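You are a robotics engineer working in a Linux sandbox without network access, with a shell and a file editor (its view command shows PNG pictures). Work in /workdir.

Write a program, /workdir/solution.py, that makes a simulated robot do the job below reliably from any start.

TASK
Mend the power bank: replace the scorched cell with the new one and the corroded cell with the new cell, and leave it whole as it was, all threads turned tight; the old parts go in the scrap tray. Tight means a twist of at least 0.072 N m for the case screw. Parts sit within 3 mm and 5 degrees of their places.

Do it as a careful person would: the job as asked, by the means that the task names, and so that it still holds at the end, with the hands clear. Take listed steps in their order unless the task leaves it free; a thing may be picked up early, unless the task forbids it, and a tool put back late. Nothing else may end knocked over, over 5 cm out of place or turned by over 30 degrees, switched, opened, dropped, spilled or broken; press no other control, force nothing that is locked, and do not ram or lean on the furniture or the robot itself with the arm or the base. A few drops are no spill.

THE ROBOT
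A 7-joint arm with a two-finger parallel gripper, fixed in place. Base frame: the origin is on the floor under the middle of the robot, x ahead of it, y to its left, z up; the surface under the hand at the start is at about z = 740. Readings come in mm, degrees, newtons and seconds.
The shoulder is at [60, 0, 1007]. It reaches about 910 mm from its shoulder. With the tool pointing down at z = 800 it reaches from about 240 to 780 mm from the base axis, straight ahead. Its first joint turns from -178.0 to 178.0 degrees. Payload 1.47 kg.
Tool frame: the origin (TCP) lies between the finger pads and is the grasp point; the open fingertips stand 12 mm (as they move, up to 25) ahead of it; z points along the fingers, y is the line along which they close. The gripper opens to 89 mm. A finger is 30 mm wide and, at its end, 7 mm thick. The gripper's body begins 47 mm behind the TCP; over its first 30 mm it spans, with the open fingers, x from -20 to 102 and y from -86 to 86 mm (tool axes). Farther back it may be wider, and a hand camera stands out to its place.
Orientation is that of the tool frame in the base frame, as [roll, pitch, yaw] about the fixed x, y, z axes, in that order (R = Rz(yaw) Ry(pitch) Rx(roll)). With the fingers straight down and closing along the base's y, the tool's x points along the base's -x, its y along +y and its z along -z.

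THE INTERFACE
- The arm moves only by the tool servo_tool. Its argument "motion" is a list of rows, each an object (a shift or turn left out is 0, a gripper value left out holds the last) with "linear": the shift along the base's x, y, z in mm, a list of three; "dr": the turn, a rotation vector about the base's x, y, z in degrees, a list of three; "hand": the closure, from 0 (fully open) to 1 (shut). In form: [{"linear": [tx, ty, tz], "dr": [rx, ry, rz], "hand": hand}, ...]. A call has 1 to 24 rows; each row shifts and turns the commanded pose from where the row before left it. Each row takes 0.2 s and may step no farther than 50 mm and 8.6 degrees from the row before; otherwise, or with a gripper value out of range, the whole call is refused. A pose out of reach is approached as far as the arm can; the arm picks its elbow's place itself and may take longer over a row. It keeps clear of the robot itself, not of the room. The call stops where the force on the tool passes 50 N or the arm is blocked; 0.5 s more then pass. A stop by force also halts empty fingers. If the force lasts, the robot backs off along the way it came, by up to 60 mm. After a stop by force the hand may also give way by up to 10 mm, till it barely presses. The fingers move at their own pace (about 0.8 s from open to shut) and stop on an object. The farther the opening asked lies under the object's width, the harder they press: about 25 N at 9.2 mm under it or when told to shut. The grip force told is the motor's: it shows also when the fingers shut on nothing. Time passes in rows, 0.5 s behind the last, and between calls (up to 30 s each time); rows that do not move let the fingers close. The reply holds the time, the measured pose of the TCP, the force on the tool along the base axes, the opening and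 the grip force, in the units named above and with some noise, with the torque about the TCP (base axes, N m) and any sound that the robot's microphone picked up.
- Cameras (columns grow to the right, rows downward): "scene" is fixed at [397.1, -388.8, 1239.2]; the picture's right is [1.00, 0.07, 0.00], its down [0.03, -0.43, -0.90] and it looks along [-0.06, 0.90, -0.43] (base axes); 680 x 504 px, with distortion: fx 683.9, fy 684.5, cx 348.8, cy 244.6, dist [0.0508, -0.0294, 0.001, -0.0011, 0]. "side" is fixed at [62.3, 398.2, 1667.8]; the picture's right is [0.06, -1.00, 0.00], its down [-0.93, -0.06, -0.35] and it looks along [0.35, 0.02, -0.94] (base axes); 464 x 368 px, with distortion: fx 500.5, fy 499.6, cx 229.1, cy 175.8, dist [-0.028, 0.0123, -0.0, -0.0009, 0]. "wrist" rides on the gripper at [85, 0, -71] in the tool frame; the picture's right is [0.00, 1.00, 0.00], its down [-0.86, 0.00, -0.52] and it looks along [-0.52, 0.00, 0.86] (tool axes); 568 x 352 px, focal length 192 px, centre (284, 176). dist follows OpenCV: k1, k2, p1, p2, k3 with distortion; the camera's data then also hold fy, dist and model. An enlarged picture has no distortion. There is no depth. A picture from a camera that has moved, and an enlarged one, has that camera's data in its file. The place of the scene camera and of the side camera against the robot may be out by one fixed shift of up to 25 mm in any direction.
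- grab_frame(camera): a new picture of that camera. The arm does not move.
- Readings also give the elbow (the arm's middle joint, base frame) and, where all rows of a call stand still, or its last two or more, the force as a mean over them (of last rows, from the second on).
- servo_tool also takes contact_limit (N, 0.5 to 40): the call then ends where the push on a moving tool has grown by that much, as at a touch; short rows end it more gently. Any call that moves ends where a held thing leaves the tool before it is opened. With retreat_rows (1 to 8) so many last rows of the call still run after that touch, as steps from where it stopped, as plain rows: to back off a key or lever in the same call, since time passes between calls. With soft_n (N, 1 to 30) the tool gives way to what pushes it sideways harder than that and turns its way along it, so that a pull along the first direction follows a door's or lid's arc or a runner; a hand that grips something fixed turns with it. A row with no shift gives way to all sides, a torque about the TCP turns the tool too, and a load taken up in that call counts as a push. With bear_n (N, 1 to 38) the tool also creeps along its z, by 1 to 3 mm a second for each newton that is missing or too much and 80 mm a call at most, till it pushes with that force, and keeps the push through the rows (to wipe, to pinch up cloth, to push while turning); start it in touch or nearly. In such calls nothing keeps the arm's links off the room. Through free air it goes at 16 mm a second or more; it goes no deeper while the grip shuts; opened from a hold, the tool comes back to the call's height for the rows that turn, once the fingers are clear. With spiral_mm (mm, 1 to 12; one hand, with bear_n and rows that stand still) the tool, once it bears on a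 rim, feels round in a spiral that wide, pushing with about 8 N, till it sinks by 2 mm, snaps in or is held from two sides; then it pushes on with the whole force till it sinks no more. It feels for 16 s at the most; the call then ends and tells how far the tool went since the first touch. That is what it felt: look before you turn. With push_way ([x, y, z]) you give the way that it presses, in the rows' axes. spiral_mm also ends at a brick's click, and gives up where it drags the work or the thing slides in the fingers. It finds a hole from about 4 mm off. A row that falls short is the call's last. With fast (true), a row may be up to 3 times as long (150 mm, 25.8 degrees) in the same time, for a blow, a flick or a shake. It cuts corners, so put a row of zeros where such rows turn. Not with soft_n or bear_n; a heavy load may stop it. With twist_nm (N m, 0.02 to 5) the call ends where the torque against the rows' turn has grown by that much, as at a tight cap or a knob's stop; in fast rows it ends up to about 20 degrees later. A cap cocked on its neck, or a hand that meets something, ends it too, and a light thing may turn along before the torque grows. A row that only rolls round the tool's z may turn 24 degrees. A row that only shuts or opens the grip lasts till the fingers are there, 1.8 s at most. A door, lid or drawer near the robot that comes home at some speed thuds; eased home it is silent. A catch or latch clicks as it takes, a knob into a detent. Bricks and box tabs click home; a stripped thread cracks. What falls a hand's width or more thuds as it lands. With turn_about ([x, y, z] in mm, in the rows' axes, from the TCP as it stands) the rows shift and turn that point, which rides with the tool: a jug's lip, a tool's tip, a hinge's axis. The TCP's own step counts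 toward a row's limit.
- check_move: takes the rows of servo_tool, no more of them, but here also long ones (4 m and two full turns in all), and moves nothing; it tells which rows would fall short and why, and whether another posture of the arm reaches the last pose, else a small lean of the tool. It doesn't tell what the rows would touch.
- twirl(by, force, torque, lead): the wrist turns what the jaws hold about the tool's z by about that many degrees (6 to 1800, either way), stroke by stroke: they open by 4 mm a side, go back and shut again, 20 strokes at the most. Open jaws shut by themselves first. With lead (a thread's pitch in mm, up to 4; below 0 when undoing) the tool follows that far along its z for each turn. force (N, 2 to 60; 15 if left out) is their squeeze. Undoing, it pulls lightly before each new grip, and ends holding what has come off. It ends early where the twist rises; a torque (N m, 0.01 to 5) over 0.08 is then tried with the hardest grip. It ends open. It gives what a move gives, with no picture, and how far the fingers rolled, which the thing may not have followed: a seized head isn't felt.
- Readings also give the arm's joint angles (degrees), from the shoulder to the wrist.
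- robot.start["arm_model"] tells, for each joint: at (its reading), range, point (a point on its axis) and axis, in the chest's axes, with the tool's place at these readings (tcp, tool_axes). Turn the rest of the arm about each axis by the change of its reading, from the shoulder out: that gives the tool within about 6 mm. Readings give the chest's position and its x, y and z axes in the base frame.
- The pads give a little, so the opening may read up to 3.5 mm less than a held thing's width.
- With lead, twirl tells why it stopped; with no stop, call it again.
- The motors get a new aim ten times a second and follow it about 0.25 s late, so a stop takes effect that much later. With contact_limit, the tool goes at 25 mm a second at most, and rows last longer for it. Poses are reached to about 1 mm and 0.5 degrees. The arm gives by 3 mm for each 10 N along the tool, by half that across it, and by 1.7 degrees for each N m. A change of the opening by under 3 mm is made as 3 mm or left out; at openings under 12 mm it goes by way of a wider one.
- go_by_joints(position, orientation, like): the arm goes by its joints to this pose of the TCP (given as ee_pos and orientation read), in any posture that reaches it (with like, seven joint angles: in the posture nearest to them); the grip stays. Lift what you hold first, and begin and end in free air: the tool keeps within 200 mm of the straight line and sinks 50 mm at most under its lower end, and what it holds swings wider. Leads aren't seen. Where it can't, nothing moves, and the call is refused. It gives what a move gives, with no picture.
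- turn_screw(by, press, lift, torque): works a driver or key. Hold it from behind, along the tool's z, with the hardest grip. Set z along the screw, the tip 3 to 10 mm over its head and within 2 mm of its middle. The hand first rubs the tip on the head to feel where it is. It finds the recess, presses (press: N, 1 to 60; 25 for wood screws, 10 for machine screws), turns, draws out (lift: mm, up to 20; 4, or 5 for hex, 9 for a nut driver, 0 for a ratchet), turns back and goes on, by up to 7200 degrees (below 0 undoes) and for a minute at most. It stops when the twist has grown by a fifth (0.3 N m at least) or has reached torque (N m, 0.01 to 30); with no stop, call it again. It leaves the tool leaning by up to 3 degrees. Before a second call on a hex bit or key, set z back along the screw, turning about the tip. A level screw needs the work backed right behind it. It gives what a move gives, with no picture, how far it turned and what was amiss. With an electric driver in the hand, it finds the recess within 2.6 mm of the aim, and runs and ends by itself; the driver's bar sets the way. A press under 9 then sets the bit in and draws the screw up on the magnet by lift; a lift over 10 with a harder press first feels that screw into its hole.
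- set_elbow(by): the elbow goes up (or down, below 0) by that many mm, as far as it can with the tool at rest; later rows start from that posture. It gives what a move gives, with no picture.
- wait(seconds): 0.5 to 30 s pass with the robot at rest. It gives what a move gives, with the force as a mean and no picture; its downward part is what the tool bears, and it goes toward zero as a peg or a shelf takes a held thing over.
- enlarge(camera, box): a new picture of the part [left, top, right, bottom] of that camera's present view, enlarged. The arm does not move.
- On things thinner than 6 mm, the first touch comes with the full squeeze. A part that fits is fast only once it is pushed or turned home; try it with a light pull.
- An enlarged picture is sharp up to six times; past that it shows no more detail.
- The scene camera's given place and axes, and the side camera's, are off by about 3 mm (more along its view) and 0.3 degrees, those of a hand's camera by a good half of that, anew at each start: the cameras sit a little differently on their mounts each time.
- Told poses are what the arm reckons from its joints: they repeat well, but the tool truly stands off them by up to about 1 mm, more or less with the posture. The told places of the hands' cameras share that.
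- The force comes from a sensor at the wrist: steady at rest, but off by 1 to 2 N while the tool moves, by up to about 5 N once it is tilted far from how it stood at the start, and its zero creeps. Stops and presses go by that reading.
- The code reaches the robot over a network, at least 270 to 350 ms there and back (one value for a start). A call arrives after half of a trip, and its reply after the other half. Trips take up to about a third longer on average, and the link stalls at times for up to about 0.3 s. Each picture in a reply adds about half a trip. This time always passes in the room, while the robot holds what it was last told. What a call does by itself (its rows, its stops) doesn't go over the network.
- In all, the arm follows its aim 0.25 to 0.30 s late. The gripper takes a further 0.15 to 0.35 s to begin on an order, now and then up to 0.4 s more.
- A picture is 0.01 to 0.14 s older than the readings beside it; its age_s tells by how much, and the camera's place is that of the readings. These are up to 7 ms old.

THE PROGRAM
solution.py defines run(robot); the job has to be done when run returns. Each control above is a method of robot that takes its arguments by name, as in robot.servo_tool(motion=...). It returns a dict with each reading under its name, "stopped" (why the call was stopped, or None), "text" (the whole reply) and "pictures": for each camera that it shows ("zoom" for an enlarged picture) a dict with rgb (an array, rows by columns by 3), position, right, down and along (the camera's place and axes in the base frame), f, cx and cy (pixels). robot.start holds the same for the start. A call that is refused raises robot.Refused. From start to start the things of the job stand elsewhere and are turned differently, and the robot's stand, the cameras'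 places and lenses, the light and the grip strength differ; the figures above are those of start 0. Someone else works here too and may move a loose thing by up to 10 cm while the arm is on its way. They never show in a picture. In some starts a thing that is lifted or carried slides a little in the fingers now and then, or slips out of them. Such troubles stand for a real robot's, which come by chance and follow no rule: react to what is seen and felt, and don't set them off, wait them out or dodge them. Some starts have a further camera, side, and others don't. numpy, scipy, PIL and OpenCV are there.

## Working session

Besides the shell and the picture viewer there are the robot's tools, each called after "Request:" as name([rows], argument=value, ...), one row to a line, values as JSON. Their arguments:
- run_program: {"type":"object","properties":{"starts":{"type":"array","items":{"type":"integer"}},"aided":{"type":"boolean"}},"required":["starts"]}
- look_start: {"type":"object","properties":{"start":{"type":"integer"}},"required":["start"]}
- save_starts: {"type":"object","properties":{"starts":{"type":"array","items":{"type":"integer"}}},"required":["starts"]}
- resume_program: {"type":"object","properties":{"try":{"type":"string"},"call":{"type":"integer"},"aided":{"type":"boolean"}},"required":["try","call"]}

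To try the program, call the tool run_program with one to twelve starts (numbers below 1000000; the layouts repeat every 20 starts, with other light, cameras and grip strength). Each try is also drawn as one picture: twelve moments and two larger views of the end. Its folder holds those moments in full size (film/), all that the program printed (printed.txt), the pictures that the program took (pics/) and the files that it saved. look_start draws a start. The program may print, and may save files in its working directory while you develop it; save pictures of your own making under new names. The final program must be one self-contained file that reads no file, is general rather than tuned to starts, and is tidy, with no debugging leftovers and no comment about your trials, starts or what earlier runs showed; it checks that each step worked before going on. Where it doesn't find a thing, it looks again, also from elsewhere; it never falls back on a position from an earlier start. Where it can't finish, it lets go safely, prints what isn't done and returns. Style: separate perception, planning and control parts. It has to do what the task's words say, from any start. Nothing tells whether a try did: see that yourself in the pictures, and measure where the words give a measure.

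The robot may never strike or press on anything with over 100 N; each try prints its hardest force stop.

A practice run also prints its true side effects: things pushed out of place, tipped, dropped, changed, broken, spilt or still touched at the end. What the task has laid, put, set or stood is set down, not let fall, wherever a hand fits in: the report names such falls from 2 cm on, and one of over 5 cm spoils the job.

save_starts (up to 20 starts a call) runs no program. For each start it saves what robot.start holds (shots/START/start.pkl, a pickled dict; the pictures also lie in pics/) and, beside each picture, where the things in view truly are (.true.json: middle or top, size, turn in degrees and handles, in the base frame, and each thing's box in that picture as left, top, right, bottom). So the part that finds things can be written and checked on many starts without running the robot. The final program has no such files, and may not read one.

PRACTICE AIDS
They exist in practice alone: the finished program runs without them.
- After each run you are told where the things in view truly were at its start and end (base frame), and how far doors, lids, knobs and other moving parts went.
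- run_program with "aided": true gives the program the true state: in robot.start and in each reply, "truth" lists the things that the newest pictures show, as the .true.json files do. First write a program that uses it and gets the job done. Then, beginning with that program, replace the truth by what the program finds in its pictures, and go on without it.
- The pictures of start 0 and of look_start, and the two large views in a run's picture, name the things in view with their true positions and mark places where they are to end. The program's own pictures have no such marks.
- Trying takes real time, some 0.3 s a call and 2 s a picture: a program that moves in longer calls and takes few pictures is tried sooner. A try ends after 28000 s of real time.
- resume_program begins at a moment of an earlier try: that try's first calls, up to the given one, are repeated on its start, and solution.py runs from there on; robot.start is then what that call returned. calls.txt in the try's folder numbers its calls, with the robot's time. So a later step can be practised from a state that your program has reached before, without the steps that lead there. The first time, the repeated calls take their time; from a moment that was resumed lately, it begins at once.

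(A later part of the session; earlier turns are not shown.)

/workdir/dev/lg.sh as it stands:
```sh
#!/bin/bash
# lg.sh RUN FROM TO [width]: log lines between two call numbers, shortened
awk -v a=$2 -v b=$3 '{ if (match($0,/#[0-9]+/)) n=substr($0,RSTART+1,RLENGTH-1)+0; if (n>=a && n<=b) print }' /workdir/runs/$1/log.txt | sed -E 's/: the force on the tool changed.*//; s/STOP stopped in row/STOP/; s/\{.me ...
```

```bash
cd /workdir && dev/lg.sh 018_start0 200 400 170
```

```text
#200 423s move<pick [280.37 -28.47 76.8] y89.9 t[-0.1 0.] F [-0.5 0.4 0.3] Tz 0.01 g 28.1 0.0 
#201 424s move<pick [280.16 -28.25 74.2] y89.9 t[-0.1 0.] F [-0.2 0.2 0.3] Tz 0.02 g 28.1 0.1 
#202 425s open<shut<pick [280.02 -28.25 74.3] y89.9 t[0.3 -0.3] F [-0.1 0.4 0.2] Tz 0.02 g 16.4 24.5 M[0.11, 0.38, 0.24]
#203 427s rest<pick [280.09 -28.18 74.3] y89.9 t[0.2 -0.3] F [-0.2 0.4 0.3] Tz 0.02 g 16.4 25.1 M[0.1, 0.39, 0.32]
#204 428s move<pick [280.23 -28.33 80.7] y89.9 t[0.2 -0.4] F [-0.2 0.2 -0.1] Tz 0.01 g 16.0 24.9 
#205 430s rest<pick [280.16 -28.4 80.4] y89.9 t[0.2 -0.3] F [-0.2 0.2 -0.1] Tz 0.02 g 16.0 24.6 M[-0.07, 0.3, -0.12]
#206 432s move<pick [280.23 -28.18 110.2] y89.9 t[0.2 -0.3] F [-0.3 0.1 -0.3] Tz 0.02 g 16.0 24.7 
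#207 436s move<go [21.78 0.59 174.9] y179.8 t[0.1 0.2] F [-0.1 0.3 -0.1] Tz 0.02 g 16.0 24.6 
 #208 pic v024 close<in_hand
 fit in_hand ['v024'] x [-1.83 -1. -0.13 0.72 1.18 -0.01] share 0.75
 > fit_pose ['[24.91 0.65 104.56] y179.9 t[-1.1 0.6]', 0.7522935779816514]
#209 439s move<lower [19.52 -0.53 113.1] y179.8 t[1.3 -0.6] F [-0.1 -0.1 0.3] Tz 0.02 g 16.0 24.5 
#210 443s feel<lower [19.73 -0.61 106.6] y179.8 t[1.3 -0.6] F [-0.3 0.3 -0.1] Tz 0.02 g 16.0 24.8 
#211 448s feel<lower [20.08 -0.25 80.1] y179.8 t[1.3 -0.6] F [-0.3 0.3 0.7] Tz 0.02 g 16.0 24.6 STOP 20
#212 449s open [20.08 -0.25 80.1] y179.8 t[1.3 -0.6] F [-0.2 0.4 0.2] Tz 0.02 g 28.1 0.0 M[0.11, 0.47, 0.35]
#213 451s move [19.45 -0.18 120.3] y179.8 t[1.3 -0.6] F [-0.3 0.6 0.] Tz 0.02 g 28.1 0.1 
#214 455s move<go<look_at_case [0.14 -60.03 150.1] y90.5 t[0. -0.1] F [-0.2 0.4 0.5] Tz 0.02 g 28.1 0.0 
 #215 pic v025 close<look_at_case
 fit look_at_case ['v025'] x [-0.06 -0.09 0. 0. -0. -0.03] share 0.86
 > fit_pose ['[0.5 0.21 0.01] y-0.1 t[0. -0.]', 0.8636363636363636]
#216 458s move<go<refit [-190.17 -156.15 150.5] y90.5 t[0.1 -0.1] F [0.1 0.4 0.] Tz 0.01 g 28.1 0.0 
 #217 pic v026 close<refit
 fit refit ['v026'] x [0.3 -0.35 -0. -0. -0. -0.04] share 1.00
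 > fit_pose ['[-189.7 -106.17 0.1] y-0.0 t[-0. 0.]', 1.0]
#218 463s move<go<pick [-189.97 -106.44 52.6] y179.9 t[-0.1 0.2] F [-0.3 0.6 0.3] Tz 0.02 g 25.0 0.1 
#219 465s move<pick [-189.83 -106.44 31.6] y180.0 t[-0.1 0.2] F [-0.3 0.6 0.4] Tz 0.02 g 25.0 0.1 
#220 466s move<pick [-189.62 -106.37 28.6] y179.9 t[-0.1 0.2] F [-0.1 0.4 0.4] Tz 0.02 g 25.0 0.0 
#221 468s open<shut<pick [-189.48 -106.37 28.6] y179.9 t[-0.1 0.2] F [-0.2 0.5 0.2] Tz 0.01 g 14.0 25.0 M[0.19, 0.46, 0.24]
#222 469s rest<pick [-189.48 -106.37 28.6] y179.9 t[-0.1 0.2] F [-0.1 0.4 0.3] Tz 0.02 g 14.0 24.3 M[0.17, 0.45, 0.25]
#223 470s move<pick [-189.34 -106.51 34.4] y179.9 t[-0.1 0.2] F [-0.1 0.6 -0.2] Tz 0.02 g 14.0 25.2 
#224 472s rest<pick [-189.34 -106.51 34.3] y179.9 t[-0.1 0.2] F [-0.2 0.6 -0.1] Tz 0.02 g 14.0 25.1 M[0.36, 0.58, -0.09]
#225 474s move<pick [-189.34 -105.95 53.5] y179.9 t[-0.1 0.2] F [0.2 0.8 0.2] Tz 0.01 g 14.0 25.1 
#226 477s move<go [0.5 0.57 131.9] y180.0 t[-0.1 0.2] F [-0.3 0.6 0.2] Tz 0.02 g 14.0 25.2 
 #227 pic v027 close<in_hand
 fit in_hand ['v027'] x [0.03 0.98 0.34 0.09 0.38 -0.25] share 0.92
 > fit_pose ['[0.27 1.46 103.74] y-0.2 t[0.4 -0.1]', 0.9152542372881356]
#228 479s move<lower [0.78 -0.28 123.5] y179.9 t[-0.1 0.2] F [-0.1 0.8 0.1] Tz 0.02 g 14.0 25.1 
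#229 482s feel<lower [0.57 -0.35 116.2] y179.9 t[-0.1 0.2] F [-0.4 0.5 0.1] Tz 0.03 g 14.0 25.1 
#230 485s feel<lower [0.85 0.08 105.2] y179.9 t[-0.1 0.2] F [-0.4 0.1 0.6] Tz 0.02 g 14.0 24.4 STOP 9
#231 487s open [0.78 0.15 105.2] y179.9 t[-0.5 0.5] F [-0.2 0.5 0.3] Tz 0.01 g 25.4 0.1 M[0.1, 0.54, 0.46]
#232 489s move [0.92 0.01 134.8] y179.9 t[-0.5 0.5] F [-0.6 0.4 0.4] Tz 0.02 g 25.4 0.1 
#233 493s move<go<look_at_case [0.07 -60.1 150.3] y90.1 t[-0.1 0.2] F [-0.4 0.6 0.3] Tz 0.01 g 25.4 0.0 
 #234 pic v028 close<look_at_case
 fit look_at_case ['v028'] x [-0.19 0.12 0. 0. -0. -0.01] share 0.88
 > fit_pose ['[0.31 0.33 0.01] y-0.1 t[0. -0.]', 0.875]
#235 495s move<go<refit [-2.71 -153.85 169.9] y90.2 t[-0.1 0.2] F [-0.3 0.4 0.3] Tz 0.02 g 25.4 0.0 
 #236 pic v029 close<refit
 fit refit ['v029'] x [0.15 -0.88 -0. 0. 0. 0.31] share 1.00
 > fit_pose ['[-2.45 -103.62 0.1] y0.3 t[0. -0.]', 1.0]
#237 499s move<go<pick [-2.3 -103.93 85.1] y-179.5 t[-0.2 0.1] F [-0.3 0.7 0.4] Tz 0.02 g 44.1 0.0 
#238 502s move<pick [-2.51 -103.86 57.9] y-179.5 t[-0.2 0.1] F [0. 0.7 0.6] Tz 0.02 g 44.1 0.0 
#239 503s move<pick [-2.44 -103.93 55.] y-179.5 t[-0.2 0.1] F [-0.1 0.6 0.5] Tz 0.02 g 44.1 0.1 
#240 505s open<shut<pick [-2.58 -103.79 55.2] y-179.4 t[0.1 -0.1] F [-0.1 0.5 0.3] Tz 0.02 g 32.0 25.6 M[0.21, 0.3, 0.58]
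#241 506s rest<pick [-2.51 -103.72 55.2] y-179.5 t[0.1 -0.2] F [-0.1 0.5 0.4] Tz 0.02 g 32.0 24.5 M[0.23, 0.28, 0.72]
#242 508s move<pick [-2.16 -103.37 61.8] y-179.5 t[0.1 -0.2] F [-0.1 0.5 -0.4] Tz 0.01 g 32.0 24.8 
#243 509s rest<pick [-2.16 -103.51 61.6] y-179.4 t[0.1 -0.1] F [-0.3 0.4 -0.4] Tz 0.01 g 32.0 25.4 M[0.14, 0.47, -0.36]
#244 511s move<pick [-2.44 -104.07 85.8] y-179.4 t[0.1 -0.2] F [-0.4 0.8 -0.3] Tz 0.01 g 32.0 25.1 
#245 514s move<go [0.15 0.36 156.4] y-179.9 t[-0.2 -0.2] F [0. 0.4 -0.2] Tz 0.02 g 32.0 25.2 
 #246 pic v030 close<in_hand
 fit in_hand ['v030'] x [0.41 0.93 0.07 -0.24 -0.35 0.17] share 0.94
 > fit_pose ['[1.15 1.32 101.37] y0.1 t[-0.6 0.2]', 0.9354838709677419]
#247 516s move<lower [-0.07 -0.7 135.7] y180.0 t[0.6 -0.7] F [-0.1 0.4 -0.4] Tz 0.02 g 32.0 24.7 
#248 519s feel<lower [-0.07 -0.84 128.6] y180.0 t[0.6 -0.7] F [-0.1 1. -0.1] Tz 0.02 g 32.0 24.9 
#249 525s feel<lower [0.07 -0.7 95.8] y180.0 t[0.5 -0.7] F [-0.1 0.7 0.7] Tz 0.02 g 32.0 24.7 STOP 24
#250 526s open [0.07 -0.7 95.8] y180.0 t[0.5 -0.7] F [-0.1 0.7 0.5] Tz 0.02 g 46.0 0.1 M[0.41, 0.53, 0.43]
#251 529s move [-0.28 -0.77 141.2] y180.0 t[0.5 -0.7] F [-0.2 0.5 0.5] Tz 0.02 g 46.0 0.1 
#252 532s move<go<refit [0.16 -50.13 159.4] y90.0 t[0. 0.1] F [-0.1 0.8 0.] Tz 0.02 g 46.0 0.1 
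 #253 pic v031 close<refit
 fit refit ['v031'] x [0.33 -0.01 -0. 0. -0. 0.17] share 1.00
 > fit_pose ['[0.64 0.32 40.] y0.1 t[-0. -0.]', 1.0]
#254 535s move<go<reach_screw [-59.04 -0.55 135.5] y100.0 t[0.2 0.1] F [-0.1 1. 0.4] Tz 0.02 g 16.0 0.1 
#255 537s move<reach_screw<run_down_screw [-58.33 0.29 124.3] y100.0 t[0.2 0.1] F [0. 0.7 0.2] Tz 0.02 g 16.0 0.0 
#256 538s move<reach_screw<run_down_screw [-58.33 0.29 122.1] y100.0 t[0.2 0.1] F [0. 0.7 0.6] Tz 0.02 g 16.0 0.0 
#257 540s move<settle<reach_screw [-58.33 0.15 122.5] y100.3 t[0. -0.1] F [-0.1 0.4 0.2] Tz 0.01 g 16.0 0.1 
#258 541s move<settle<reach_screw [-59.04 -0.13 121.8] y100.2 t[0. -0.1] F [0. 0.4 0.6] Tz 0.01 g 16.0 0.1 
#259 543s move<settle<reach_screw [-58.83 0.36 121.7] y100.3 t[0. -0.1] F [-0.1 0.5 0.4] Tz 0.02 g 16.0 0.0 
#260 545s roll<reach_screw<run_down_screw [-58.76 0.58 121.9] y-139.7 t[0.1 -0.2] F [0. 0.7 0.3] Tz 0.01 g 16.0 0.1 
#261 547s open<shut<run_down_screw [-58.9 0.44 121.7] y-139.9 t[0.1 -0.2] F [0. 0.7 0.2] Tz 0.02 g 9.0 24.6 M[0.49, 0.51, 0.26]
#262 550s roll<run_down_screw [-60.38 0.65 122.6] y-20.0 t[0.2 -0.2] F [-3.7 0.1 1.5] Tz 0.03 g 9.0 24.7 
#263 552s open<run_down_screw [-58.4 0.5 121.4] y-19.8 t[-0. -0.] F [0. 0.7 0.4] Tz 0.01 g 14.8 0.1 M[-0.24, 0.99, 0.53]
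#264 555s roll<run_down_screw [-59.04 0.15 121.5] y-139.5 t[0.1 -0.1] F [-0.1 0.6 0.4] Tz 0.02 g 14.8 0.1 
#265 557s open<shut<run_down_screw [-58.76 0.58 121.7] y-139.7 t[0.1 -0.1] F [-0.2 0.8 0.6] Tz 0.01 g 9.0 25.0 M[0.5, 0.63, 0.55]
#266 560s roll<run_down_screw [-60.52 0.79 122.4] y-19.8 t[0.4 -0.1] F [-4.1 0.3 1.6] Tz 0.02 g 9.0 25.2 
#267 562s open<run_down_screw [-60.45 0.86 122.5] y-20.0 t[0.4 -0.1] F [0. 0.7 0.5] Tz 0.01 g 14.8 0.0 M[0.11, 0.79, 0.35]
#268 566s roll<run_down_screw [-58.69 0.08 122.1] y-139.6 t[-0.1 -0.1] F [-0.2 0.5 0.4] Tz 0.01 g 14.8 0.1 
#269 567s open<shut<run_down_screw [-58.9 0.15 122.] y-139.8 t[0. -0.] F [-0.8 0.5 0.5] Tz 0.01 g 9.0 24.8 M[0.06, 0.7, 0.44]
#270 571s roll<run_down_screw [-60.52 0.93 122.9] y-19.9 t[0.3 -0.1] F [-4.1 0.3 1.7] Tz 0.02 g 9.0 25.2 
#271 572s open<run_down_screw [-58.47 0.72 121.3] y-19.9 t[-0. 0.2] F [-0.1 0.6 0.2] Tz 0.01 g 14.8 0.1 M[-0.91, 1.5, 0.78]
#272 575s roll<run_down_screw [-59.18 0.58 121.9] y-139.8 t[-0. -0.3] F [-0.4 0.4 0.2] Tz 0.01 g 14.8 0.0 
#273 577s open<shut<run_down_screw [-59.18 0.29 121.6] y-140.0 t[0.1 -0.2] F [-0.5 0.5 0.1] Tz 0.0 g 9.0 24.6 M[-0.01, 0.62, 0.21]
#274 579s roll<run_down_screw [-59.46 0.01 121.6] y98.5 t[0.2 0.3] F [-1.3 -0.3 0.3] Tz 0.0 g 9.0 24.9 STOP 7: the torque grew by the amount asked; the commanded pose is 
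#275 581s open<leave_screw<run_down_screw [-59.46 0.01 121.6] y98.6 t[0.2 0.3] F [-0.2 0.8 0.4] Tz 0.01 g 16.0 0.0 M[0.01, 0.63, 0.33]
#276 583s move<leave_screw<run_down_screw [-59.82 -0.2 137.4] y98.6 t[0.2 0.3] F [-0.1 0.6 0.4] Tz 0.01 g 16.0 0.1 
#277 585s move<go<reach_screw [59.47 0.71 135.6] y89.3 t[0.1 0.1] F [-0.3 0.6 0.1] Tz 0.02 g 16.0 0.0 
#278 587s move<reach_screw<run_down_screw [60.11 0.5 123.6] y89.3 t[0.1 0.1] F [-0.3 0.6 0.4] Tz 0.02 g 16.0 0.1 
#279 588s move<reach_screw<run_down_screw [60.25 0.64 121.9] y89.3 t[0.1 -0.] F [-0.2 0.6 0.2] Tz 0.01 g 16.0 0.1 
#280 590s move<settle<reach_screw [60.25 0.64 122.2] y89.3 t[0.1 -0.] F [-0.2 0.8 0.4] Tz 0.01 g 16.0 0.0 
#281 591s move<settle<reach_screw [59.83 0.36 121.9] y89.3 t[0.1 -0.] F [-0.5 0.8 0.3] Tz 0.02 g 16.0 0.0 
#282 593s roll<reach_screw<run_down_screw [60.25 0.78 121.6] y-150.4 t[-0. -0.1] F [-0.1 0.8 0.2] Tz 0.01 g 16.0 0.0 
#283 595s open<shut<run_down_screw [60.04 0.57 122.7] y-150.6 t[-0. -0.1] F [0.1 0.2 0.4] Tz 0.01 g 9.0 24.9 M[0.27, 0.38, 0.34]
#284 599s roll<run_down_screw [59.61 0.43 122.2] y-31.0 t[-0.1 0.2] F [-3. -0.7 1.7] Tz 0.01 g 9.0 25.0 
#285 600s open<run_down_screw [60.25 0.36 121.6] y-31.0 t[-0.1 0.1] F [-0.4 0.6 0.2] Tz 0.0 g 14.8 0.1 M[-0.54, 1.18, 0.34]
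#286 603s roll<run_down_screw [60.46 0.14 121.9] y-150.6 t[0.1 -0.2] F [-0.6 0.7 0.] Tz 0.0 g 14.8 0.1 
#287 605s open<shut<run_down_screw [59.68 0.22 122.] y-150.8 t[0.1 -0.2] F [-0.4 0.4 0.2] Tz 0.01 g 9.0 24.7 M[0.06, 0.66, 0.2]
#288 609s roll<run_down_screw [59.54 0.5 121.7] y-31.0 t[0.3 0.3] F [-3.3 0. 0.6] Tz 0.01 g 9.0 24.9 
#289 610s open<run_down_screw [60.53 0.5 121.6] y-30.8 t[-0. -0.] F [-0.2 0.8 0.2] Tz 0.01 g 14.8 0.0 M[-0.72, 1.27, 0.13]
#290 613s roll<run_down_screw [59.9 0.43 122.6] y-150.7 t[-0.1 -0.] F [-0.1 1. 0.3] Tz 0.01 g 14.8 0.0 
#291 615s open<shut<run_down_screw [60.04 0.29 122.6] y-150.9 t[-0.1 -0.] F [-0.1 0.6 0.3] Tz 0.01 g 9.0 25.0 M[0.56, 0.56, 0.28]
#292 618s roll<run_down_screw [59.4 0.22 122.1] y-31.1 t[0.1 0.2] F [-2.6 -0.3 1.2] Tz 0.01 g 9.0 25.2 
#293 620s open<run_down_screw [60.46 0.28 121.9] y-30.6 t[0. 0.2] F [-0.2 0.6 0.2] Tz 0.01 g 14.8 0.0 M[-0.74, 1.42, 0.3]
#294 623s roll<run_down_screw [60.46 0.71 122.6] y-150.4 t[0. 0.1] F [0.1 0.8 0.6] Tz 0.0 g 14.8 0.2 
#295 624s open<shut<run_down_screw [60.46 0.57 122.4] y-150.6 t[0. 0.1] F [0.2 0.5 0.5] Tz 0.01 g 9.0 24.8 M[0.51, 0.41, 0.55]
#296 627s roll<run_down_screw [59.97 0.22 121.9] y-31.1 t[0.1 0.2] F [-2.3 0.6 0.5] Tz -0.01 g 9.0 25.2 
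#297 629s open<run_down_screw [60.74 0.28 121.8] y-31.0 t[0. 0.2] F [-0.3 0.8 0.2] Tz 0.01 g 15.2 0.1 M[-0.22, 1.32, 0.27]
#298 632s roll<run_down_screw [59.75 0.14 122.2] y-150.5 t[-0.1 0.] F [-0.1 0.5 0.] Tz 0.0 g 15.2 0.1 
#299 633s open<shut<run_down_screw [60.18 0.43 122.2] y-150.7 t[-0.1 0.] F [-0.1 0.4 0.3] Tz 0.01 g 9.0 25.0 M[0.19, 0.47, 0.31]
#300 637s roll<run_down_screw [59.47 0.15 121.7] y-31.0 t[0.1 0.1] F [-3.3 0. 0.6] Tz 0.0 g 9.0 25.1 
#301 638s open<run_down_screw [60.18 0.71 121.9] y-30.8 t[0. 0.2] F [-0.3 0.7 0.3] Tz 0.0 g 14.8 0.0 M[-0.56, 1.17, 0.42]
#302 641s roll<run_down_screw [60.25 0.36 121.9] y-150.6 t[-0. 0.1] F [-0.4 0.8 0.2] Tz 0.0 g 14.8 0.1 
#303 643s open<shut<run_down_screw [60.25 0.36 122.2] y-150.8 t[-0.1 0.2] F [-0.1 0.6 0.3] Tz 0.0 g 9.0 24.7 M[0.34, 0.72, 0.29]
#304 647s roll<run_down_screw [59.33 0.43 121.8] y-31.1 t[0. 0.2] F [-3. -0.2 0.6] Tz 0.01 g 9.0 25.2 
#305 648s open<run_down_screw [60.67 0.21 121.7] y-30.7 t[0. 0.2] F [-0.4 0.7 0.1] Tz 0.01 g 14.8 0.1 M[-0.82, 1.44, 0.41]
#306 651s roll<run_down_screw [60.25 0.5 121.9] y-150.6 t[0. -0.] F [-0.4 0.8 0.5] Tz 0.0 g 14.8 0.0 
#307 653s open<shut<run_down_screw [60.46 0.14 121.9] y-150.8 t[0. -0.] F [-0.4 0.5 0.4] Tz 0.0 g 9.0 24.5 M[0.18, 0.66, 0.46]
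#308 656s roll<run_down_screw [59.54 0.36 121.7] y-30.8 t[0.1 0.2] F [-2.6 -0.3 0.5] Tz 0.0 g 9.0 24.6 
#309 658s open<run_down_screw [60.53 0.5 121.9] y-31.0 t[0.1 0.3] F [-0.4 0.8 0.3] Tz 0.0 g 14.8 0.1 M[-0.74, 1.43, 0.19]
#310 661s roll<run_down_screw [60.53 0.36 122.4] y-150.5 t[0. 0.1] F [0.1 1.3 0.] Tz 0.0 g 14.8 0.1 
#311 662s open<shut<run_down_screw [60.53 0.36 122.4] y-150.6 t[0.1 0.] F [0. 1.1 0.1] Tz 0.01 g 9.0 24.4 M[0.68, 0.75, 0.11]
#312 666s roll<run_down_screw [59.26 0.08 121.9] y-30.9 t[-0.1 0.1] F [-2.8 0.3 0.4] Tz -0.01 g 9.0 24.7 
#313 667s open<run_down_screw [60.6 0.43 122.] y-30.8 t[-0.1 0.1] F [-0.2 0.6 0.2] Tz 0.0 g 14.8 0.0 M[-0.59, 1.49, 0.16]
#314 670s roll<run_down_screw [60.18 0.57 122.3] y-150.6 t[-0.1 -0.] F [0.1 1.1 0.2] Tz 0.0 g 14.8 0.0 
#315 672s open<shut<run_down_screw [60.11 0.5 122.2] y-150.8 t[-0.1 -0.] F [0.1 0.6 0.2] Tz 0.0 g 9.0 25.0 M[0.59, 0.61, 0.22]
#316 676s roll<run_down_screw [59.4 0.08 121.7] y-31.0 t[-0. -0.] F [-3. 1.3 0.1] Tz 0.02 g 9.0 25.0 
#317 677s open<run_down_screw [60.11 0.5 121.7] y-30.9 t[-0.2 0.5] F [0.1 0.9 0.4] Tz 0.0 g 14.8 0.1 M[-0.36, 1.39, 0.24]
#318 680s roll<run_down_screw [60.11 0.21 122.5] y-150.5 t[-0.3 0.1] F [0. 1.1 0.2] Tz -0.01 g 14.8 0.1 
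#319 682s open<shut<run_down_screw [60.11 0.07 122.2] y-150.8 t[-0.2 0.1] F [-0.3 1.1 0.] Tz -0.01 g 9.0 25.1 M[0.61, 0.88, 0.0]
#320 683s roll<run_down_screw [60.04 0. 122.2] y-162.3 t[-0.2 0.2] F [-0.1 0.7 0.3] Tz 0.01 g 9.0 24.9 STOP 2: the torque grew by the amount asked; the commanded pose is 
#321 684s open<leave_screw<run_down_screw [60.04 0. 122.2] y-162.3 t[-0.2 0.2] F [-0.1 1. 0.3] Tz -0.01 g 15.6 0.0 M[0.51, 0.71, 0.32]
#322 686s move<leave_screw<run_down_screw [60.82 0.35 138.1] y-162.3 t[-0.1 0.1] F [-0.1 1.1 0.] Tz 0.0 g 15.6 0.1 
#323 690s move<go [249.82 -86.66 210.2] y90.0 t[0.1 -0.1] F [-0.4 0.9 0.4] Tz 0.0 g 55.8 0.0 
 #324 pic v032 wide
 search spot_driver v032 [(0.59, '[245.92 29.82 90.08] y44.9 t[0. 0.]')]
#325 692s move<go [245.66 -55.25 150.2] y90.1 t[0.1 0.] F [-0.4 0.9 0.1] Tz -0.01 g 55.8 0.1 
 #326 pic v033 close
 > find_cap [245.81 33.08 90.08] y100.1 t[0. 0.]
#327 695s move<go<pick [245.24 33.49 128.] y100.2 t[0.3 0.1] F [-0.2 0.9 0.2] Tz -0.01 g 55.8 0.1 
#328 698s move<pick [245.73 32.85 89.2] y100.2 t[0.2 0.] F [-0.1 1. 0.] Tz 0.0 g 55.8 0.0 
#329 699s move<pick [245.73 32.99 86.5] y100.2 t[0.2 -0.1] F [-0.2 0.6 -0.2] Tz 0.0 g 55.8 0.1 
#330 700s open<shut<pick [246.23 32.64 86.4] y100.1 t[0.1 0.2] F [0. 0.8 0.4] Tz 0.0 g 33.5 25.0 M[0.42, 0.39, 0.3]
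#331 702s rest<pick [246.23 32.64 86.4] y100.1 t[0.1 0.2] F [0.1 0.8 0.3] Tz -0.01 g 33.5 24.9 M[0.62, 0.51, 0.37]
#332 704s move<pick [246.3 33.13 91.9] y100.1 t[0.1 0.2] F [-0.5 0.8 -0.2] Tz -0.01 g 33.5 24.2 
#333 705s rest<pick [246.3 33.13 91.7] y100.1 t[0.1 0.2] F [-0.4 1.1 -0.4] Tz -0.01 g 33.5 25.2 M[0.47, 0.89, -0.31]
#334 707s move<pick [246.16 33.28 128.] y100.1 t[0.1 0.2] F [-0.1 1.1 -0.4] Tz 0.0 g 33.5 24.9 
#335 711s move<go [0.85 -0.77 183.8] y90.4 t[-0. 0.1] F [-0.4 1.1 -0.5] Tz -0.01 g 33.5 24.5 
#336 714s feel [0.99 -0.21 178.1] y90.4 t[-0. 0.1] F [-0.3 1.1 0.7] Tz -0.01 g 33.5 24.7 STOP 13
#337 715s move [0.92 -0.42 181.1] y90.4 t[-0. 0.1] F [-0.3 1. -0.6] Tz -0.01 g 33.5 24.9 
 #338 pic v034 close
 > find_tip [-5.1 3.13 82.1]
#339 719s move<go [-64.69 3.7 188.] y119.6 t[-0.1 0.3] F [-0.1 0.9 -0.8] Tz -0.01 g 33.5 25.0 
#340 720s move<settle [-64.48 3.91 187.9] y120.1 t[-0.2 0.3] F [-0.2 0.8 -0.5] Tz -0.01 g 33.5 24.9 
#341 776s [-59.75 -2.82 185.6] y-40.2 t[-4.8 2.7] F [-0.1 1.1 -0.9] Tz -0.02 g 33.5 25.1 {'turned': 483.0}
#342 778s move [-60.11 -2.89 201.] y-40.2 t[-4.8 2.7] F [-0.1 0.6 -0.7] Tz -0.01 g 33.5 25.2 
#343 783s move<go [53.89 4.05 207.9] y120.2 t[0. 0.4] F [-0.4 1.2 -0.4] Tz -0.01 g 33.5 25.0 
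#344 784s move<go [54.11 3.84 188.6] y120.2 t[0. 0.4] F [-0.4 0.9 -0.5] Tz 0.0 g 33.5 25.2 
#345 786s move<settle [54.6 4.61 188.6] y120.2 t[0. 0.4] F [-0.1 1.1 -0.8] Tz -0.01 g 33.5 24.8 
#346 788s move<settle [54.46 4.05 187.9] y120.1 t[0. 0.4] F [-0.2 0.9 -0.3] Tz 0.0 g 33.5 25.2 
#347 812s [59.47 0.43 179.4] y37.5 t[-2.8 -3.4] F [-0.2 1.3 0.4] Tz -0.01 g 33.5 24.3 STOP the twist has grown {'turned': 4.0}
#348 814s move [59.4 0.5 194.3] y37.5 t[-2.9 -3.5] F [-0.4 1.2 -0.3] Tz -0.02 g 33.5 24.9 
#349 818s move<go [245.73 32.71 126.2] y100.3 t[-0.2 0.2] F [-0.3 0.8 -0.7] Tz -0.01 g 33.5 25.5 
#350 819s move [246.3 33.13 116.8] y100.2 t[0.1 0.4] F [-0.4 1.1 -0.5] Tz 0.0 g 33.5 24.5 
#351 824s feel [246.09 33.35 86.3] y100.2 t[0.1 0.4] F [-0.4 0.8 0.6] Tz -0.01 g 33.5 25.0 STOP 23
#352 826s open [246.09 33.35 86.2] y100.2 t[0.1 0.4] F [-0.3 1. 0.2] Tz 0.0 g 56.2 0.0 M[0.51, 0.85, 0.27]
#353 828s move [246.3 32.43 131.7] y100.2 t[0.1 0.4] F [0. 1.1 -0.1] Tz -0.01 g 56.2 0.1 
#354 831s move<go [1.06 -60.1 229.7] y90.1 t[0. -0.2] F [-0.1 1. -0.1] Tz -0.01 g 56.2 0.0 
 #355 pic v035 wide
END 831.4
```

```bash
cd /workdir && dev/lg.sh 018_start1 0 400 170 | awk '!/undo_screw/ || /STOP/' | tail -60; tail -5 runs/018_start1/printed.txt
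```

```text
 fit refit ['v009'] x [1.13 -0.19 -0.01 0. 0. -0.01] share 0.99
 > fit_pose ['[1.13 -0.14 39.99] y-0.0 t[0. -0.]', 0.9935064935064936]
#109 244s move<go<pick [1.01 -0.03 156.9] y-179.9 t[-0.1 -0.] F [0.5 -0.2 0.3] Tz 0.0 g 43.5 0.0 
#110 248s move<pick [0.73 -0.59 98.3] y180.0 t[-0.1 0.] F [0.3 -0.1 0.3] Tz 0.01 g 43.5 0.1 
#111 249s move<pick [0.87 -0.03 95.] y180.0 t[-0.1 0.] F [0.6 -0. 0.3] Tz 0.0 g 43.5 0.1 
#112 251s open<shut<pick [0.8 0.04 95.2] y180.0 t[-0.1 0.] F [0.6 0.3 0.4] Tz 0.0 g 32.1 27.8 M[0.54, -0.23, 0.37]
#113 253s rest<pick [0.87 -0.03 95.2] y180.0 t[-0.1 0.] F [0.6 0.3 0.6] Tz 0.01 g 32.1 28.1 M[0.55, -0.19, 0.51]
#114 254s move<pick [0.8 -0.52 100.5] y180.0 t[-0.1 0.] F [0.4 -0.2 -0.1] Tz -0.01 g 32.1 27.7 
#115 256s rest<pick [0.8 -0.52 100.5] y180.0 t[-0.1 0.] F [0.4 -0.1 0.] Tz 0.0 g 32.1 27.9 M[0.13, -0.37, -0.04]
#116 257s move<pick [1.15 0.11 136.2] y180.0 t[-0.1 -0.1] F [0.5 0.2 0.7] Tz -0.01 g 0.0 17.0 STOP 5: the held thing left the tool; the commanded pose is now the measured
 #117 pic v010 close<in_hand
 fit in_hand ['v010'] x [0.87 1.13 -6.25 -0.25 -1.36 -0.43] share 0.38
 > fit_pose ['[3.23 1.17 74.76] y-0.5 t[-1.4 0.2]', 0.3783783783783784]
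 > parking_place [-97.93 -103.76 0.3] y0.0 t[0. 0.]
#118 261s move<go<set_down [-98.77 -105.46 101.8] y-179.3 t[1.2 -0.2] F [0.4 -0.4 0.8] Tz 0.0 g 0.0 16.9 
#119 263s move<set_down [-98.77 -104.76 67.3] y-179.3 t[1.2 -0.2] F [0.4 -0.4 0.3] Tz 0.0 g 0.0 17.3 
#120 268s feel<set_down [-98.27 -104.97 55.9] y-179.8 t[1.2 -0.2] F [0.2 -0.5 0.3] Tz 0.01 g 0.0 17.1 
#121 270s open<set_down [-98.2 -104.76 55.7] y-179.8 t[1.2 -0.3] F [0.4 -0.5 0.3] Tz -0.02 g 45.6 0.1 M[-0.11, -0.55, 0.25]
#122 272s move<set_down [-98.41 -105.11 91.] y-179.8 t[1.2 -0.3] F [0.5 -0.4 0.2] Tz -0.01 g 45.6 0.1 
#123 276s move<go<refit [0.62 -50.23 155.9] y89.8 t[0.1 -0.3] F [0.8 -0.1 0.1] Tz 0.0 g 45.6 0.1 
 #124 pic v011 close<refit
 fit refit ['v011'] x [0. 0. 0. 0. 0. 0.] share 0.00
 > fit_pose ['[-0. 0.06 76.] y-0.0 t[0. 0.]', 0.0]
#125 280s move<go<pick [0.02 0.4 129.2] y180.0 t[-0. -0.2] F [0.6 -0.3 0.1] Tz 0.0 g 24.3 0.1 
#126 282s move<pick [0.24 0.47 121.1] y180.0 t[-0. -0.2] F [0.5 -0.1 0.8] Tz 0.0 g 24.3 0.0 STOP 4
#127 284s move<pick [0.17 3.09 120.3] y180.0 t[-0.2 -0.4] F [-0. -4.9 22.8] Tz 0.04 g 28.4 4.6 
#128 286s open<shut<pick [0.73 2.52 120.3] y180.0 t[-0.2 -0.5] F [0.4 -0.4 0.3] Tz 0.0 g 0.0 22.6 STOP 1: the held thing left the tool; the commanded pose is now the meas
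#129 287s rest<pick [1.02 3.65 120.3] y180.0 t[-0.2 -0.6] F [0.2 0.1 1.] Tz -0.01 g 0.0 21.8 M[0.19, -0.2, 0.99]
#130 288s move<pick [0.81 3.01 124.6] y180.0 t[-0.2 -0.5] F [-0. -0.4 0.1] Tz 0.0 g 0.0 22.2 STOP 3: the held thing left the tool; the commanded pose is now the measured 
#131 290s rest<pick [0.81 3.01 124.7] y180.0 t[-0.2 -0.5] F [-0.1 -0.2 0.1] Tz 0.01 g 0.0 22.8 M[-0.23, -0.18, 0.14]
#132 291s move<pick [0.66 2.73 143.2] y180.0 t[-0.2 -0.5] F [0.1 -0.1 0.2] Tz 0.0 g 0.0 22.6 
 #133 pic v012 close<in_hand
 fit in_hand ['v012'] x [0. -0.02 -0.09 -0. -0.06 0.01] share 0.00
 > fit_pose ['[-0.35 3.1 98.86] y-0.0 t[-0.1 0.1]', 0.0]
 > parking_place [85.91 -111.21 0.3] y0.0 t[0. 0.]
#134 295s move<go<set_down [86.91 -111.79 84.4] y180.0 t[-0.2 -0.5] F [0.7 -0. 0.7] Tz 0.0 g 0.0 22.8 
#135 297s move<set_down [86.98 -111.15 51.1] y180.0 t[-0.2 -0.5] F [0.6 -0.3 0.7] Tz 0.0 g 0.0 22.4 
#136 302s feel<set_down [87.19 -111.51 39.3] y180.0 t[-0.2 -0.5] F [0.4 -0.4 0.5] Tz 0.0 g 0.0 22.8 
#137 304s open<set_down [87.12 -111.44 39.4] y180.0 t[-0.2 -0.5] F [0.2 -0.2 0.5] Tz 0.0 g 24.8 0.1 M[-0.02, -0.33, 0.56]
#138 306s move<set_down [87.19 -111.51 73.9] y180.0 t[-0.2 -0.6] F [0.5 -0.5 0.7] Tz 0.0 g 24.8 0.0 
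#139 310s move<go [-0.19 0.19 150.1] y89.8 t[0.1 -0.] F [0.5 -0.4 0.6] Tz -0.01 g 24.8 0.1 
 #140 pic v013 close
 > cell_kinds ['corroded', 'corroded', 'corroded', 'corroded', 'corroded']
#141 313s move<go<refit [-249.34 -15.49 230.7] y57.0 t[0.1 -0.1] F [0.8 -0.4 0.8] Tz 0.0 g 24.8 0.0 
 #142 pic v014 close<refit
 fit refit ['v014'] x [3.71 -0.7 -0.01 0. 0. -0.14] share 1.00
 > fit_pose ['[-208.03 40.72 0.29] y-33.3 t[-0. -0.]', 1.0]
Traceback (most recent call last):
 File "solution.py", line 1161, in run
 try: _run0(_Robot(robot))
 ~~~~~^^^^^^^^^^^^^^^
 File "solution.py", line 1097, in run
 Job(robot).mend()
 ~~~~~~~~~~~~~~~^^
 File "solution.py", line 1020, in mend
 x = SOCKETS[kinds.index(kind)]
 ~~~~~~~~~~~^^^^^^
ValueError: 'scorched' is not in list

END 313.1
  File "solution.py", line 1020, in mend
    x = SOCKETS[kinds.index(kind)]
                ~~~~~~~~~~~^^^^^^
ValueError: 'scorched' is not in list
```

View /workdir/runs/018_start1/film.png

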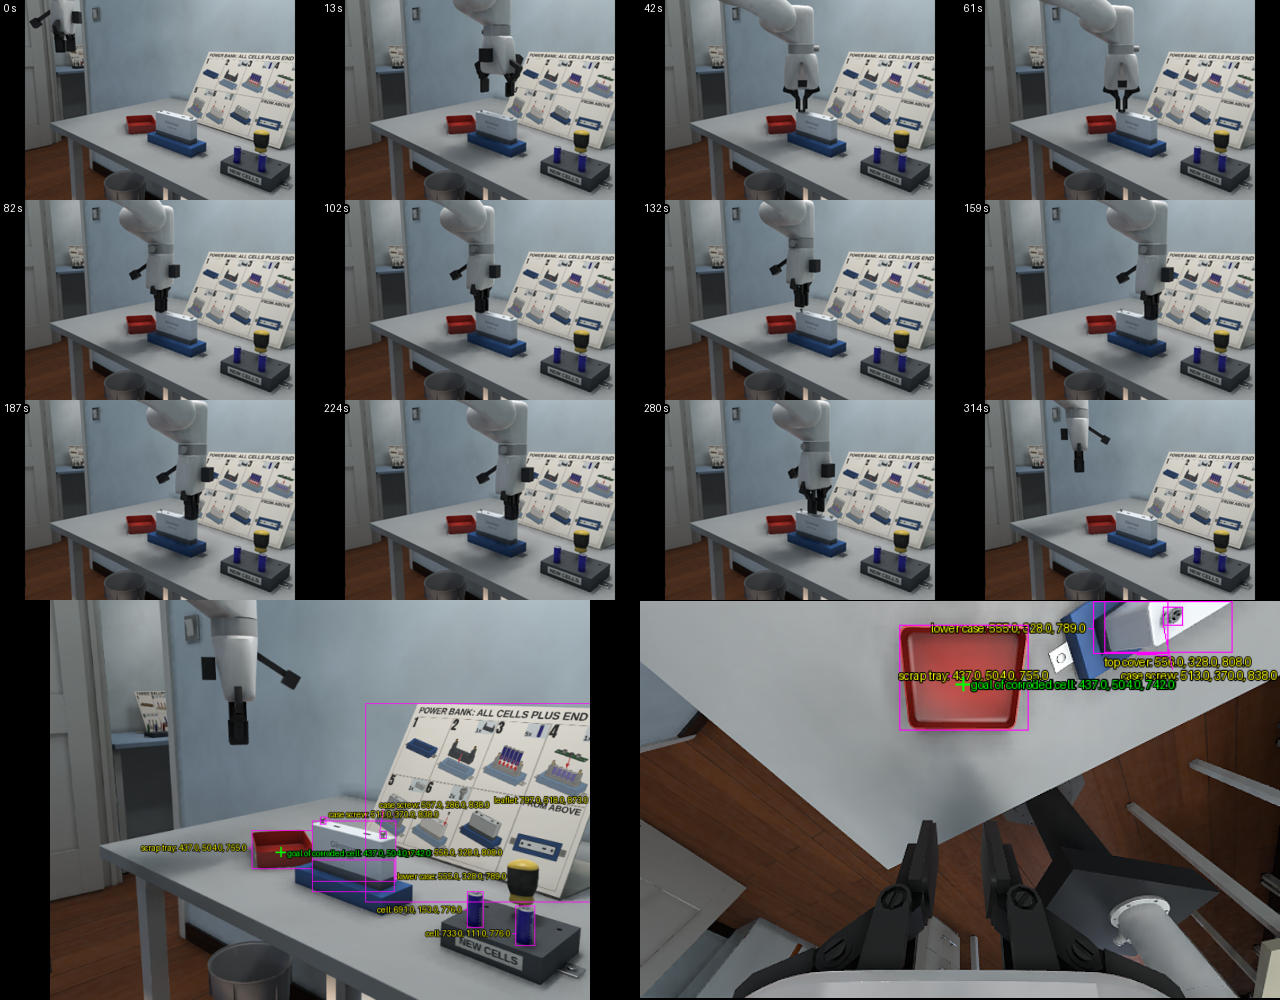

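```bash
cd /workdir && for s in 0 1 2 3 10 14; do echo == $s; grep -n "left the tool" runs/018_start$s/log.txt | cut -c1-140 | head -8; grep -E "turned" runs/018_start$s/log.txt | cut -c1-200; grep -E "run_down_screw.*STOP" runs/018_start$s/log.txt | cut -c1-170; done
```

```text
== 0
201:#171 364s move<go [ 52.73  -7.97 194.9 ] y152.8 t[-0.  -0.1] F [ 0.1 -0.2  0.3] T [0.021, 0.021, 0.0] g 0.0 19.9 q7 -64 STOP stopped in 
#341 776s  [-59.75  -2.82 185.6 ] y-40.2 t[-4.8  2.7] F [-0.1  1.1 -0.9] T [-0.163, -0.007, -0.02] g 33.5 25.1 q7 147  {'turned': 483.0}
#347 812s  [ 59.47   0.43 179.4 ] y37.5 t[-2.8 -3.4] F [-0.2  1.3  0.4] T [-0.106, 0.021, -0.01] g 33.5 24.3 q7 53 STOP the twist has grown {'turned': 4.0}
#274 579s roll<run_down_screw [-59.46   0.01 121.6 ] y98.5 t[0.2 0.3] F [-1.3 -0.3  0.3] T [-0.127, 0.0, 0.0] g 9.0 24.9 q7 5 STOP stopped in row 7: the torque grew by th
#320 683s roll<run_down_screw [ 60.04   0.   122.2 ] y-162.3 t[-0.2  0.2] F [-0.1  0.7  0.3] T [-0.113, 0.014, 0.01] g 9.0 24.9 q7 -106 STOP stopped in row 2: the torque 
== 1
127:#116 257s move<pick [  1.15   0.11 136.2 ] y180.0 t[-0.1 -0.1] F [0.5 0.2 0.7] T [-0.007, 0.064, -0.01] g 0.0 17.0 q7 -101 STOP stopped 
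144:#128 286s open<shut<pick [  0.73   2.52 120.3 ] y180.0 t[-0.2 -0.5] F [ 0.4 -0.4  0.3] T [0.064, 0.064, 0.0] g 0.0 22.6 q7 -98 STOP stop
146:#130 288s move<pick [  0.81   3.01 124.6 ] y180.0 t[-0.2 -0.5] F [-0.  -0.4  0.1] T [0.049, -0.007, 0.0] g 0.0 22.2 q7 -98 STOP stopped 
== 2
#277 593s roll<run_down_screw [-59.4    0.52 121.3 ] y97.9 t[-0.   0.3] F [ 0.2 -0.6 -0.3] T [-0.085, -0.0, 0.02] g 9.2 24.6 q7 -1 STOP stopped in row 6: the torque grew 
#320 699s roll<run_down_screw [ 59.89  -0.06 121.2 ] y-39.1 t[-0.1  0.2] F [ 0.  -0.6  0. ] T [-0.078, 0.007, 0.0] g 8.8 24.8 q7 120 STOP stopped in row 11: the torque gr
== 3
286:#240 524s move<go [-11.33  -5.72 150.2 ] y180.0 t[0. 0.] F [-0.2  0.1  0. ] T [-0.0, -0.042, -0.01] g 0.0 18.9 q7 -107 STOP stopped in r
#333 787s  [-60.19  -2.69 184.3 ] y-61.7 t[-4.8  2.3] F [-0.2 -0.4 -1. ] T [0.049, -0.021, -0.01] g 33.9 22.4 q7 144  {'turned': 483.0}
#340 856s  [ 58.68  -1.79 186.2 ] y-72.5 t[-3.9  4. ] F [-0.4 -0.4 -1.1] T [0.028, -0.042, 0.0] g 33.9 22.5 q7 140  {'turned': 677.0}
#297 654s roll<run_down_screw [-60.04   0.7  122.5 ] y152.6 t[0.4 0. ] F [-0.6  0.4  0. ] T [0.106, -0.05, 0.0] g 8.8 23.2 q7 -76 STOP stopped in row 4: the torque grew b
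#313 692s roll<run_down_screw [ 59.04  -0.03 121.9 ] y120.0 t[ 0.1 -0.3] F [-0.1  0.2  0.1] T [0.056, -0.057, 0.0] g 8.8 22.6 q7 -57 STOP stopped in row 5: the torque gre
== 10
#342 790s  [-60.41   0.14 179.6 ] y-152.4 t[2.6 2.7] F [-0.   0.4 -0.1] T [-0.12, -0.064, 0.0] g 33.5 27.9 q7 -105 STOP the twist has grown {'turned': 429.0}
#347 862s  [ 58.74  -1.04 181.9 ] y167.8 t[4.7 0.3] F [-0.5  1.3 -2.2] T [-0.099, -0.085, 0.02] g 33.5 28.1 q7 -81  {'turned': 718.0}
#304 665s roll<run_down_screw [-59.77   0.07 121.6 ] y149.5 t[-0.2 -0.3] F [-0.1  0.8 -1. ] T [-0.057, -0.014, 0.02] g 9.0 27.5 q7 -44 STOP stopped in row 5: the torque g
#320 702s roll<run_down_screw [ 59.23   0.31 121.4 ] y3.0 t[0.1 0.2] F [ 0.7  0.8 -0.7] T [-0.057, 0.014, 0.01] g 9.4 27.8 q7 83 STOP stopped in row 11: the torque grew b
== 14
248:#208 448s move<go [279.62 -27.9  192.4 ] y89.8 t[-0.1 -0.2] F [ 0.4 -0.2 -0.3] T [0.01, 0.09, 0.01] g 0.0 23.1 q7 -56 STOP stopped in ro
#297 700s  [-61.55  -1.38 186.8 ] y-114.7 t[0.5 5.1] F [ 0.8  0.1 -1.1] T [-0.03, 0.14, 0.0] g 33.9 27.7 q7 174  {'turned': 414.0}
#303 768s  [ 57.85  -1.99 183.3 ] y-79.3 t[-2.8  4.5] F [ 1.9  0.1 -2. ] T [0.0, 0.01, 0.0] g 33.6 28.0 q7 143  {'turned': 719.0}
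#267 575s roll<run_down_screw [-59.95   0.62 121.5 ] y-43.0 t[0.1 0. ] F [-0.4  0.6  0. ] T [0.02, 0.12, -0.03] g 9.0 27.4 q7 114 STOP stopped in row 11: the torque grew 
#276 595s roll<run_down_screw [ 58.45   0.31 121.2 ] y26.5 t[0.  0.1] F [-0.9 -0.6 -0.2] T [0.0, 0.14, 0.01] g 9.0 28.0 q7 32 STOP stopped in row 8: the torque grew by th
```

```bash
cd /workdir && cat runs/018_start0/printed.txt | head -30; head -c 1500 runs/018_start0/calls.txt; echo; grep -n "^171\|^170\|^172" runs/018_start0/calls.txt | cut -c1-600
```

```text
1 0.2 s grab_frame
2 0.7 s grab_frame
3 1.2 s grab_frame
4 6.7 s servo_tool
5 7.0 s grab_frame
6 9.2 s servo_tool
7 9.5 s grab_frame
8 12.2 s servo_tool
9 12.5 s enlarge
10 16.2 s servo_tool
11 16.5 s enlarge
12 22.3 s servo_tool
13 22.6 s enlarge
14 26.7 s servo_tool
15 31.2 s servo_tool
16 32.5 s servo_tool
17 34.8 s servo_tool
18 36.5 s servo_tool
19 37.7 s servo_tool
20 39.4 s servo_tool
21 41.4 s servo_tool
22 42.9 s servo_tool
23 45.9 s servo_tool
24 47.4 s servo_tool
25 50.4 s servo_tool
26 51.9 s servo_tool
27 55.0 s servo_tool
28 56.8 s servo_tool
29 60.0 s servo_tool
30 61.5 s servo_tool
31 64.5 s servo_tool
32 66.0 s servo_tool
33 69.0 s servo_tool
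34 70.7 s servo_tool
35 73.7 s servo_tool
36 75.2 s servo_tool
37 78.3 s servo_tool
38 79.7 s servo_tool
39 82.7 s servo_tool
40 84.2 s servo_tool
41 87.2 s servo_tool
42 88.9 s servo_tool
43 92.1 s servo_tool
44 93.8 s servo_tool
45 96.9 s servo_tool
46 98.6 s servo_tool
47 101.6 s servo_tool
48 103.1 s servo_tool
49 106.1 s servo_tool
50 107.8 s servo_tool
51 110.8 s servo_tool
52 112.3 s servo_tool
53 115.3 s servo_tool
54 116.8 s servo_tool
55 119.8 s servo_tool
56 121.2 s servo_tool
57 124.3 s servo_tool
58 125.7 s servo_tool
59 128.8 s servo_tool
60 130.5 s servo_tool
61 132.3 s servo_tool
62 137.6 s servo_tool
63 139.5 s servo_tool
64 140.7 s servo_tool
65 142.8 s servo_tool
66 144.2 s servo_tool
67 147.2 s servo_tool
68 148.8 s servo_tool
69 151.9 s servo_tool
70 153.3 s servo_tool
71 156.4 s servo_tool
72 157.8 
170:170 361.0 s servo_tool
171:171 364.3 s servo_tool
172:172 364.6 s enlarge
```

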